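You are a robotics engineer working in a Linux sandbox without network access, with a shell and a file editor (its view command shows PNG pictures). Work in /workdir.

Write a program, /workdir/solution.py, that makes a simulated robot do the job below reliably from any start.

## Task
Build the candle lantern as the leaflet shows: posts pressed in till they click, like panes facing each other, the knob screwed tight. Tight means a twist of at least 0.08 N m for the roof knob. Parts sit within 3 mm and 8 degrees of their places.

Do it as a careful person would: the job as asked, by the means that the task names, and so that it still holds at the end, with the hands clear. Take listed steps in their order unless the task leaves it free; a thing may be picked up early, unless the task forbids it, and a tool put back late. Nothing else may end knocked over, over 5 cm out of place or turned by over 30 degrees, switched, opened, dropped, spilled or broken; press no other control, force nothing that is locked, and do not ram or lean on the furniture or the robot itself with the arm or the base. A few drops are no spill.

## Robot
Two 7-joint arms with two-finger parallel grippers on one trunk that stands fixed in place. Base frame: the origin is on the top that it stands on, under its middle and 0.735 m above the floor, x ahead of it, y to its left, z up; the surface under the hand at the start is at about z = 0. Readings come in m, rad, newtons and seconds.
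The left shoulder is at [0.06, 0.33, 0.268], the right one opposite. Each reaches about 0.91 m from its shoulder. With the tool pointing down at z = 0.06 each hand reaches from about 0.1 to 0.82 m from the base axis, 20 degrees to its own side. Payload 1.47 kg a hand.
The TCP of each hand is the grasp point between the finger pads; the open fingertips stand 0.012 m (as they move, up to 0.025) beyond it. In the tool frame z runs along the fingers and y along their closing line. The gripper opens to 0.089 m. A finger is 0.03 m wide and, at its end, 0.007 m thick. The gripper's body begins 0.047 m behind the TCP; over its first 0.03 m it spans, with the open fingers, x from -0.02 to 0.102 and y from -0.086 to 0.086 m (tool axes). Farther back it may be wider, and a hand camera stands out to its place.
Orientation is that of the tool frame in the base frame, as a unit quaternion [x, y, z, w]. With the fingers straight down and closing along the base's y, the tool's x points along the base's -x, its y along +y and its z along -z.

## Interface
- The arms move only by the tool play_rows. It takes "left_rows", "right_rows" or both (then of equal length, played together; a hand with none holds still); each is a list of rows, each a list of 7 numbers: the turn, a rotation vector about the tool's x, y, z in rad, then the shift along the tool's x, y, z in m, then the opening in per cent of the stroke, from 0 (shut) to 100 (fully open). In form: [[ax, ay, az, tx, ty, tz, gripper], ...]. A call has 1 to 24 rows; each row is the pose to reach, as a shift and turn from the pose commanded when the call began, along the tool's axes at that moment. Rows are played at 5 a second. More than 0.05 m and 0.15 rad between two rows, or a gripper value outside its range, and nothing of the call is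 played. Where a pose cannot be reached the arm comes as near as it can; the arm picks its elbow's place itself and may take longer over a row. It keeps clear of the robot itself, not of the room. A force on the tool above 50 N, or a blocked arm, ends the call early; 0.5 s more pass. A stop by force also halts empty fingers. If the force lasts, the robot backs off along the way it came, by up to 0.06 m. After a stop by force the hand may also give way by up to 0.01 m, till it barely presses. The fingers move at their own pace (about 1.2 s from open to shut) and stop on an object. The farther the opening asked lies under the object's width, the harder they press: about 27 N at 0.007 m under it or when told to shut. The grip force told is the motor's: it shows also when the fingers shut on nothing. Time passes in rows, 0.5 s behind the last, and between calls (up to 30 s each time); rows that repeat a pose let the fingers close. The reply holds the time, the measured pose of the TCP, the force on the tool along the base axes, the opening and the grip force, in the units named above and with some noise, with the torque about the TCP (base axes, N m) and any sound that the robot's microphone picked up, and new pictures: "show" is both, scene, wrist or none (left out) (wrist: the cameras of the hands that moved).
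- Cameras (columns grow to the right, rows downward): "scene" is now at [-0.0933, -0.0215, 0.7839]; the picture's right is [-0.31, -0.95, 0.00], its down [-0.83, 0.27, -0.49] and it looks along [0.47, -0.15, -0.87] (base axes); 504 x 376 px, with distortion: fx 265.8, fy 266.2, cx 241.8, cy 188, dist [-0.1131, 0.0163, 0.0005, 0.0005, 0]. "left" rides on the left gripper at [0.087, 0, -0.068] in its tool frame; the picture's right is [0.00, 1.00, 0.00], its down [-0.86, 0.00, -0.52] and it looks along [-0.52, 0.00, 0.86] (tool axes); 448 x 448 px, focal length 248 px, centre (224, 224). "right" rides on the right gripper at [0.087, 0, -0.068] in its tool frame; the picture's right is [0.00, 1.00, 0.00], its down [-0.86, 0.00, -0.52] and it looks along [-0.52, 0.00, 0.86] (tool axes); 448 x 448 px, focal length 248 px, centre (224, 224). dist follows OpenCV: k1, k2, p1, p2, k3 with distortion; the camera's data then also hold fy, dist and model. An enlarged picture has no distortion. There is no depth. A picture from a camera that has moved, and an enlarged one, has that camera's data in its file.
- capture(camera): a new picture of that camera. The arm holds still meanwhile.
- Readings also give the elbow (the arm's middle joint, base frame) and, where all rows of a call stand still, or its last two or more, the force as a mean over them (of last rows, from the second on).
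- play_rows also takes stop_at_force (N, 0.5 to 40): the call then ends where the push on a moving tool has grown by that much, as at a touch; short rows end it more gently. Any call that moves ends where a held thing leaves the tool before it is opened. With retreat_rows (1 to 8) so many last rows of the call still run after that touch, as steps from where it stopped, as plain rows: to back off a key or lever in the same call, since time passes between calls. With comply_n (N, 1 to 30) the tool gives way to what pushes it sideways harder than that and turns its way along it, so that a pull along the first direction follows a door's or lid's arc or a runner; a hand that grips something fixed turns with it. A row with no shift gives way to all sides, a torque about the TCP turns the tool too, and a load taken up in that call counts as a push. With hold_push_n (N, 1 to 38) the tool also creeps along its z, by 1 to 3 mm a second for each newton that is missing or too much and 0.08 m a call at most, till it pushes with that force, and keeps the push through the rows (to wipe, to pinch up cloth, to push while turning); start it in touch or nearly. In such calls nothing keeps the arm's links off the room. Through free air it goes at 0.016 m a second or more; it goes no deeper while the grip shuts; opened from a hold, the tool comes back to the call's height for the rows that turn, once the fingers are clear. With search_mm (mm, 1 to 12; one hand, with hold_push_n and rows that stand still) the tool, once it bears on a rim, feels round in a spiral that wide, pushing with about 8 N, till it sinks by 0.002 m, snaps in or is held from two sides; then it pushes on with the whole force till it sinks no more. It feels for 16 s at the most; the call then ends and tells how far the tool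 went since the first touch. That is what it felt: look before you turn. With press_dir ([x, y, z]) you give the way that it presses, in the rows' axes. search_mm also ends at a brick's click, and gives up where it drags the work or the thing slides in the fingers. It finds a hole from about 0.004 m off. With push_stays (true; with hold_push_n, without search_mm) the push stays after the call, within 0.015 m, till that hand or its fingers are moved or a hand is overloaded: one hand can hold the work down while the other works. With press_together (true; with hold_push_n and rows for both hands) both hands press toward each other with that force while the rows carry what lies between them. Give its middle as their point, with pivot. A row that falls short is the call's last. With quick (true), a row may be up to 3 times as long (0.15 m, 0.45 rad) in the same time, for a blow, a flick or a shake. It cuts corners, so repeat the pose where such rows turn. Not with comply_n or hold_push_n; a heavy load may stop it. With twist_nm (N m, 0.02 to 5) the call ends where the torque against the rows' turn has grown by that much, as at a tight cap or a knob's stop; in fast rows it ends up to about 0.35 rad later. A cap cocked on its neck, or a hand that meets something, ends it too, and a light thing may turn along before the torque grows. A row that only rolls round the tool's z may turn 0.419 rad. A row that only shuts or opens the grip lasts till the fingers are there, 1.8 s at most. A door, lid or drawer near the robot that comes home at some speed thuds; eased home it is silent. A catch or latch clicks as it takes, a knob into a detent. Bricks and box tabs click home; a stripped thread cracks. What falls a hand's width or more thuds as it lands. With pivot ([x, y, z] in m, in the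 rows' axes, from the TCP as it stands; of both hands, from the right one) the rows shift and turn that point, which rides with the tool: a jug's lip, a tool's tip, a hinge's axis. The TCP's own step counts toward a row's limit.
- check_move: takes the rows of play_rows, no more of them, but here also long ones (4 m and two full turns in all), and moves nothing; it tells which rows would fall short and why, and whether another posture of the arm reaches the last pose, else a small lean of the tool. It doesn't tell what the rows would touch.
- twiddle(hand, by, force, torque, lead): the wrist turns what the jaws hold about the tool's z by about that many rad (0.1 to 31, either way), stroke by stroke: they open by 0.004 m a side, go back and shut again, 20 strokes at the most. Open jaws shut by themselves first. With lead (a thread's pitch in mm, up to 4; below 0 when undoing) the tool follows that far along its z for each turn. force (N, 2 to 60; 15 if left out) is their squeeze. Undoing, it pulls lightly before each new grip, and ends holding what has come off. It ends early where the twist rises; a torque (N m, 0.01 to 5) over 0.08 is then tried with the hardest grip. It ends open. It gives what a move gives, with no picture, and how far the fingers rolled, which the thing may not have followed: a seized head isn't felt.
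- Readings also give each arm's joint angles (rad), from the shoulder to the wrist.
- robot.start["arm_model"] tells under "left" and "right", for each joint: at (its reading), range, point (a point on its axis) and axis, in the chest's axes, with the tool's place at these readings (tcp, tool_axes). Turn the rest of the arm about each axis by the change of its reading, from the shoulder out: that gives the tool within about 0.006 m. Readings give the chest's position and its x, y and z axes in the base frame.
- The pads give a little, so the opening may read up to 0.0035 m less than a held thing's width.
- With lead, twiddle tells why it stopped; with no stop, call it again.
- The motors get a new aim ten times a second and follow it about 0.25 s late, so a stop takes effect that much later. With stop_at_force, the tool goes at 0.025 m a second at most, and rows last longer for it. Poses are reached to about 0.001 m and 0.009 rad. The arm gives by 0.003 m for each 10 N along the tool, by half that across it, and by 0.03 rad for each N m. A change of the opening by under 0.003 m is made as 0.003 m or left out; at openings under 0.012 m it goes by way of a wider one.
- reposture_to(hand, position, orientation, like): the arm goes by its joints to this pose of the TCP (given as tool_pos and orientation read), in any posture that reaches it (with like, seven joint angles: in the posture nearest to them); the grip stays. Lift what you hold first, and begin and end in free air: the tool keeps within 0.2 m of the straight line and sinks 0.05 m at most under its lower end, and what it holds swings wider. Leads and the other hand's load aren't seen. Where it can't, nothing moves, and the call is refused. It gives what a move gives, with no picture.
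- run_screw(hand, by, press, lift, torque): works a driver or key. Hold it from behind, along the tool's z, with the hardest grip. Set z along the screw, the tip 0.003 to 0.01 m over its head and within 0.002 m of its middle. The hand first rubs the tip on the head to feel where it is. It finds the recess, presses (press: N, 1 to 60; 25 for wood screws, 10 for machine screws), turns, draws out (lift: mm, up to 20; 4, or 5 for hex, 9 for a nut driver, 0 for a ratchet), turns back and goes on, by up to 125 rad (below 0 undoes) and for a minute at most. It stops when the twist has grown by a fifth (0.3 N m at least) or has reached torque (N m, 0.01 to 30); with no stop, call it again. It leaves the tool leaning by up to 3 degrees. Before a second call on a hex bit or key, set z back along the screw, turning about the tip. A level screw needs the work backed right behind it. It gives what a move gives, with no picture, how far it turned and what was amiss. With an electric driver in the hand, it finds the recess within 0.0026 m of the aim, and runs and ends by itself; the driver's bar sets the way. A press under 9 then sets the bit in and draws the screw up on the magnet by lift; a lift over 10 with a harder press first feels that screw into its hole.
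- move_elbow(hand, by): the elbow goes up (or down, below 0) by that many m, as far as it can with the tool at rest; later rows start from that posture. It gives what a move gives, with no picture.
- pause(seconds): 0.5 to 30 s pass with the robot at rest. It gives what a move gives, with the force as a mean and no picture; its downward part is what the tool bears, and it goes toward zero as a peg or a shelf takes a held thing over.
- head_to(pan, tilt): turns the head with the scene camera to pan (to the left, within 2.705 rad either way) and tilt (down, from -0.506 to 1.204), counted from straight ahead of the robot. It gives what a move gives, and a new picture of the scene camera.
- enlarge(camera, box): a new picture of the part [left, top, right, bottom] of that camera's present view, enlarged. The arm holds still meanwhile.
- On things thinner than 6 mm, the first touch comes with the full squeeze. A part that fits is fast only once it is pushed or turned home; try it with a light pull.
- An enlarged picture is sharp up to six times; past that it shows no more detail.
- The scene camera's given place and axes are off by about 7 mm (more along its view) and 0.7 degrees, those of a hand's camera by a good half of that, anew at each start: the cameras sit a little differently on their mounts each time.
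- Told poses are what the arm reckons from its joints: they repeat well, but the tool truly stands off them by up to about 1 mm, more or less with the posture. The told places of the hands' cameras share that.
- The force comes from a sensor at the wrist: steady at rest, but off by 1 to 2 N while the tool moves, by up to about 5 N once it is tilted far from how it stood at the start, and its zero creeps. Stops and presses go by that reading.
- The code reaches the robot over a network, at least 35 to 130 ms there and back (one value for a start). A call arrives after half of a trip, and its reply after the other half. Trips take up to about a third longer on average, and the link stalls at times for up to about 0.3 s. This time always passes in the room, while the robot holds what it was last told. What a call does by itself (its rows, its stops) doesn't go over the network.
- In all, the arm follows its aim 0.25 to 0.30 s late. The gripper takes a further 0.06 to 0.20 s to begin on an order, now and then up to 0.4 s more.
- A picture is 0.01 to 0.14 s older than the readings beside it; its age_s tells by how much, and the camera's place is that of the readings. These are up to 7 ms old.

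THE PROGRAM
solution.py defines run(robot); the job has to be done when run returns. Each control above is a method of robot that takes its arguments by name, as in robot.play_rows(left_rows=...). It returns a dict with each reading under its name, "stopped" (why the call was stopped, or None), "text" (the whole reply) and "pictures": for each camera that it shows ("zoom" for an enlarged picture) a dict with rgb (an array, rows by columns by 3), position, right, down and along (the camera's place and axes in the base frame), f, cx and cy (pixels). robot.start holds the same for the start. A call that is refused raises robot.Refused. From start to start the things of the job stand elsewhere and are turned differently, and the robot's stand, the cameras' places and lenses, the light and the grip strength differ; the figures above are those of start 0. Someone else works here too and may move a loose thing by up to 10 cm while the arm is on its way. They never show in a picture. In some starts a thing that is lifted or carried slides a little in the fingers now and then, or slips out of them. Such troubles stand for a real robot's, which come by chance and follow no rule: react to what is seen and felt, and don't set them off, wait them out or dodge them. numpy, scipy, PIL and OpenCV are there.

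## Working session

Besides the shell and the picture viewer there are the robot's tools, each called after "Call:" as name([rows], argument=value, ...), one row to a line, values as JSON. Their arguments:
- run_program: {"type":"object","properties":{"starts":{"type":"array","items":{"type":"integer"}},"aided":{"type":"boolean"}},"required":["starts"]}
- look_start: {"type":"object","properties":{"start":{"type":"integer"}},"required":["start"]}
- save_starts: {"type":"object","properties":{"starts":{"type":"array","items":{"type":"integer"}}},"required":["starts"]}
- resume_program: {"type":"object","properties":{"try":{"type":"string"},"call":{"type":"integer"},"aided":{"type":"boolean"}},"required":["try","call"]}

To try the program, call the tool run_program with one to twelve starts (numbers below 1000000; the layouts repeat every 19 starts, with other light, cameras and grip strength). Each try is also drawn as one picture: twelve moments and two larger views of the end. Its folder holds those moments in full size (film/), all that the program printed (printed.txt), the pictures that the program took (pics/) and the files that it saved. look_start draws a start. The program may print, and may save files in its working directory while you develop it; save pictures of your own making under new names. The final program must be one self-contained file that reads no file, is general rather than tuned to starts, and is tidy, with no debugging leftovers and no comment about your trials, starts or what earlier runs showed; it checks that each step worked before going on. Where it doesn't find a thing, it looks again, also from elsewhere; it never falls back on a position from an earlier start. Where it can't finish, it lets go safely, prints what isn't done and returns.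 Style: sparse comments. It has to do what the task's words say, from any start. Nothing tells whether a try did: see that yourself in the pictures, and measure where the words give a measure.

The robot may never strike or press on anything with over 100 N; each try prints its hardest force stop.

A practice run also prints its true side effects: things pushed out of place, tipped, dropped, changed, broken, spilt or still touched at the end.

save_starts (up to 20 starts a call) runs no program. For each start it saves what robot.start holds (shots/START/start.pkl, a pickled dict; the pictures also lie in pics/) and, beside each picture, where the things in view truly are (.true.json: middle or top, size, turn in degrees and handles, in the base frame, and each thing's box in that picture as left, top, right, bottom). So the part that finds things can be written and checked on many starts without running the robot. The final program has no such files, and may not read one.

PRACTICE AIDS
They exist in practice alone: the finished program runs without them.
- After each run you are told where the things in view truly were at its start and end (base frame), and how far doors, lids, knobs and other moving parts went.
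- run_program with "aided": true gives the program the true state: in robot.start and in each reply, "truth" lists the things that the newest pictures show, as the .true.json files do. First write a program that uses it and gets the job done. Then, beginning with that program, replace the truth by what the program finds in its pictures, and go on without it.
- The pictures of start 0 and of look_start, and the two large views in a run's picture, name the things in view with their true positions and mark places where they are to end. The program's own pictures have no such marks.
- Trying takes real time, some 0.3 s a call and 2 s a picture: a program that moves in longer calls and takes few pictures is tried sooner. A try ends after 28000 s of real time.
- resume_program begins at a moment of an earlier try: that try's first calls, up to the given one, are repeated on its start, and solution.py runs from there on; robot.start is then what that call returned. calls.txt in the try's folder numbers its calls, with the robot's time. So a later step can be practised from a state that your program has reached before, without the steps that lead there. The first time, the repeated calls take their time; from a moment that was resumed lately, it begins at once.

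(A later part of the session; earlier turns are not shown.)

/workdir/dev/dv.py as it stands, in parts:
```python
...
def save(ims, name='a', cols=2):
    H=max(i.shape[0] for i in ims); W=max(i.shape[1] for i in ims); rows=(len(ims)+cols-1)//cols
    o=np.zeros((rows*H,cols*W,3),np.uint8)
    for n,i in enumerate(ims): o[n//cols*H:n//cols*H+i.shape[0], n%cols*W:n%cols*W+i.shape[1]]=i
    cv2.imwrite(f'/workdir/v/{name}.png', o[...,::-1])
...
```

View /tmp/s337.png

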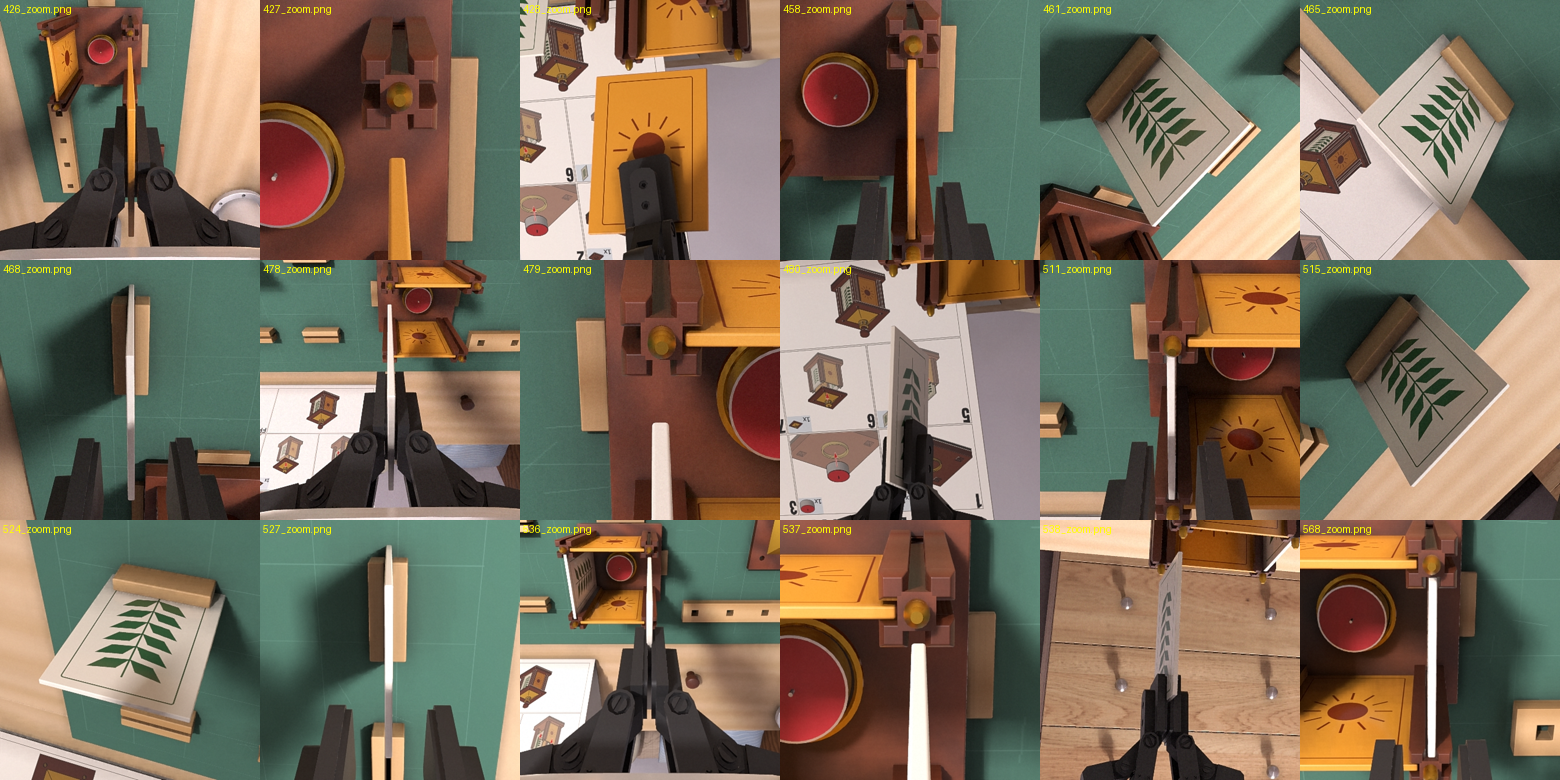

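View /tmp/s321.png

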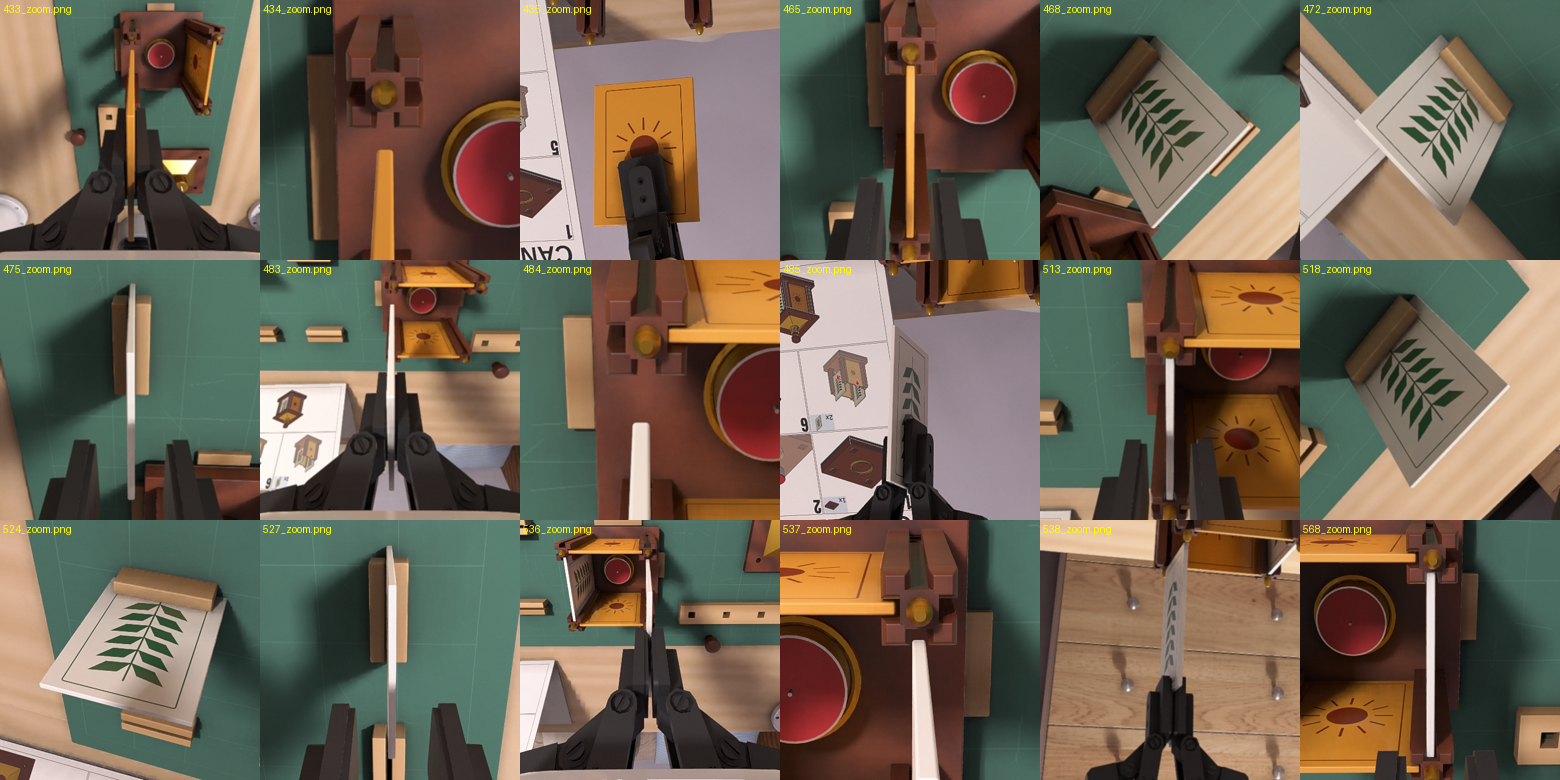

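```bash
cd /workdir && python3 - <<'E'
from PIL import Image, ImageDraw
import glob, os
def files(d):
    return sorted(glob.glob(d+'/pics/*.png'), key=lambda f:int(os.path.basename(f).split('_')[0]))
def sheet(fs, out):
    W=6; S=250
    im=Image.new('RGB',(W*S,((len(fs)+W-1)//W)*S))
    for i,f in enumerate(fs):
        p=Image.open(f).convert('RGB'); p.thumbnail((S,S))
        ImageDraw.Draw(p).text((3,3),os.path.basename(f),fill=(255,255,0))
        im.paste(p,((i%W)*S,(i//W)*S))
    im.save(out)
a=[f for f in files('runs/058_start337') if 66<=int(os.path.basename(f).split('_')[0])<=150][:12]
b=files('runs/058_start334')[-18:]
sheet(a+b,'/tmp/ev.png')
E
md5sum solution.py; python3 -c "import ast;ast.parse(open('/workdir/solution.py').read())"; grep -nE "open\(|imwrite|np\.save|pickle|truth" solution.py | head
```

```text
5a9bace81d99310b4d0e29ee571054e1  solution.py
```

View /tmp/ev.png

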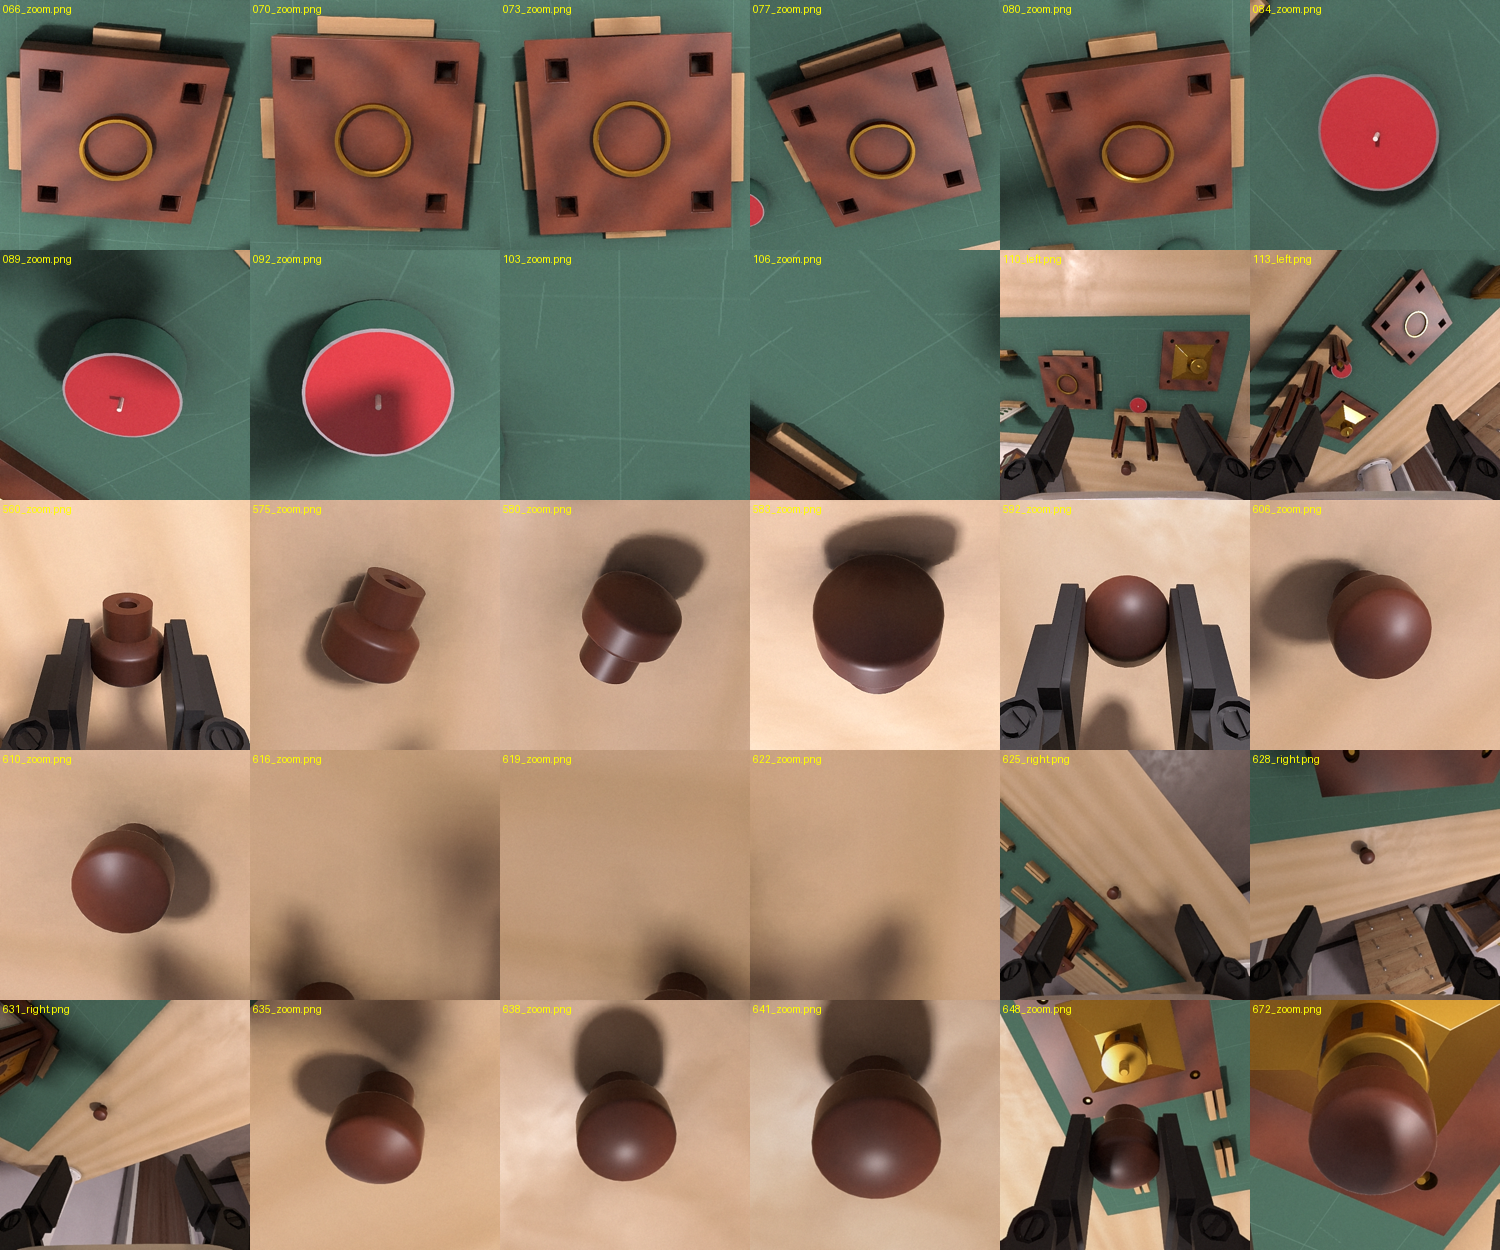

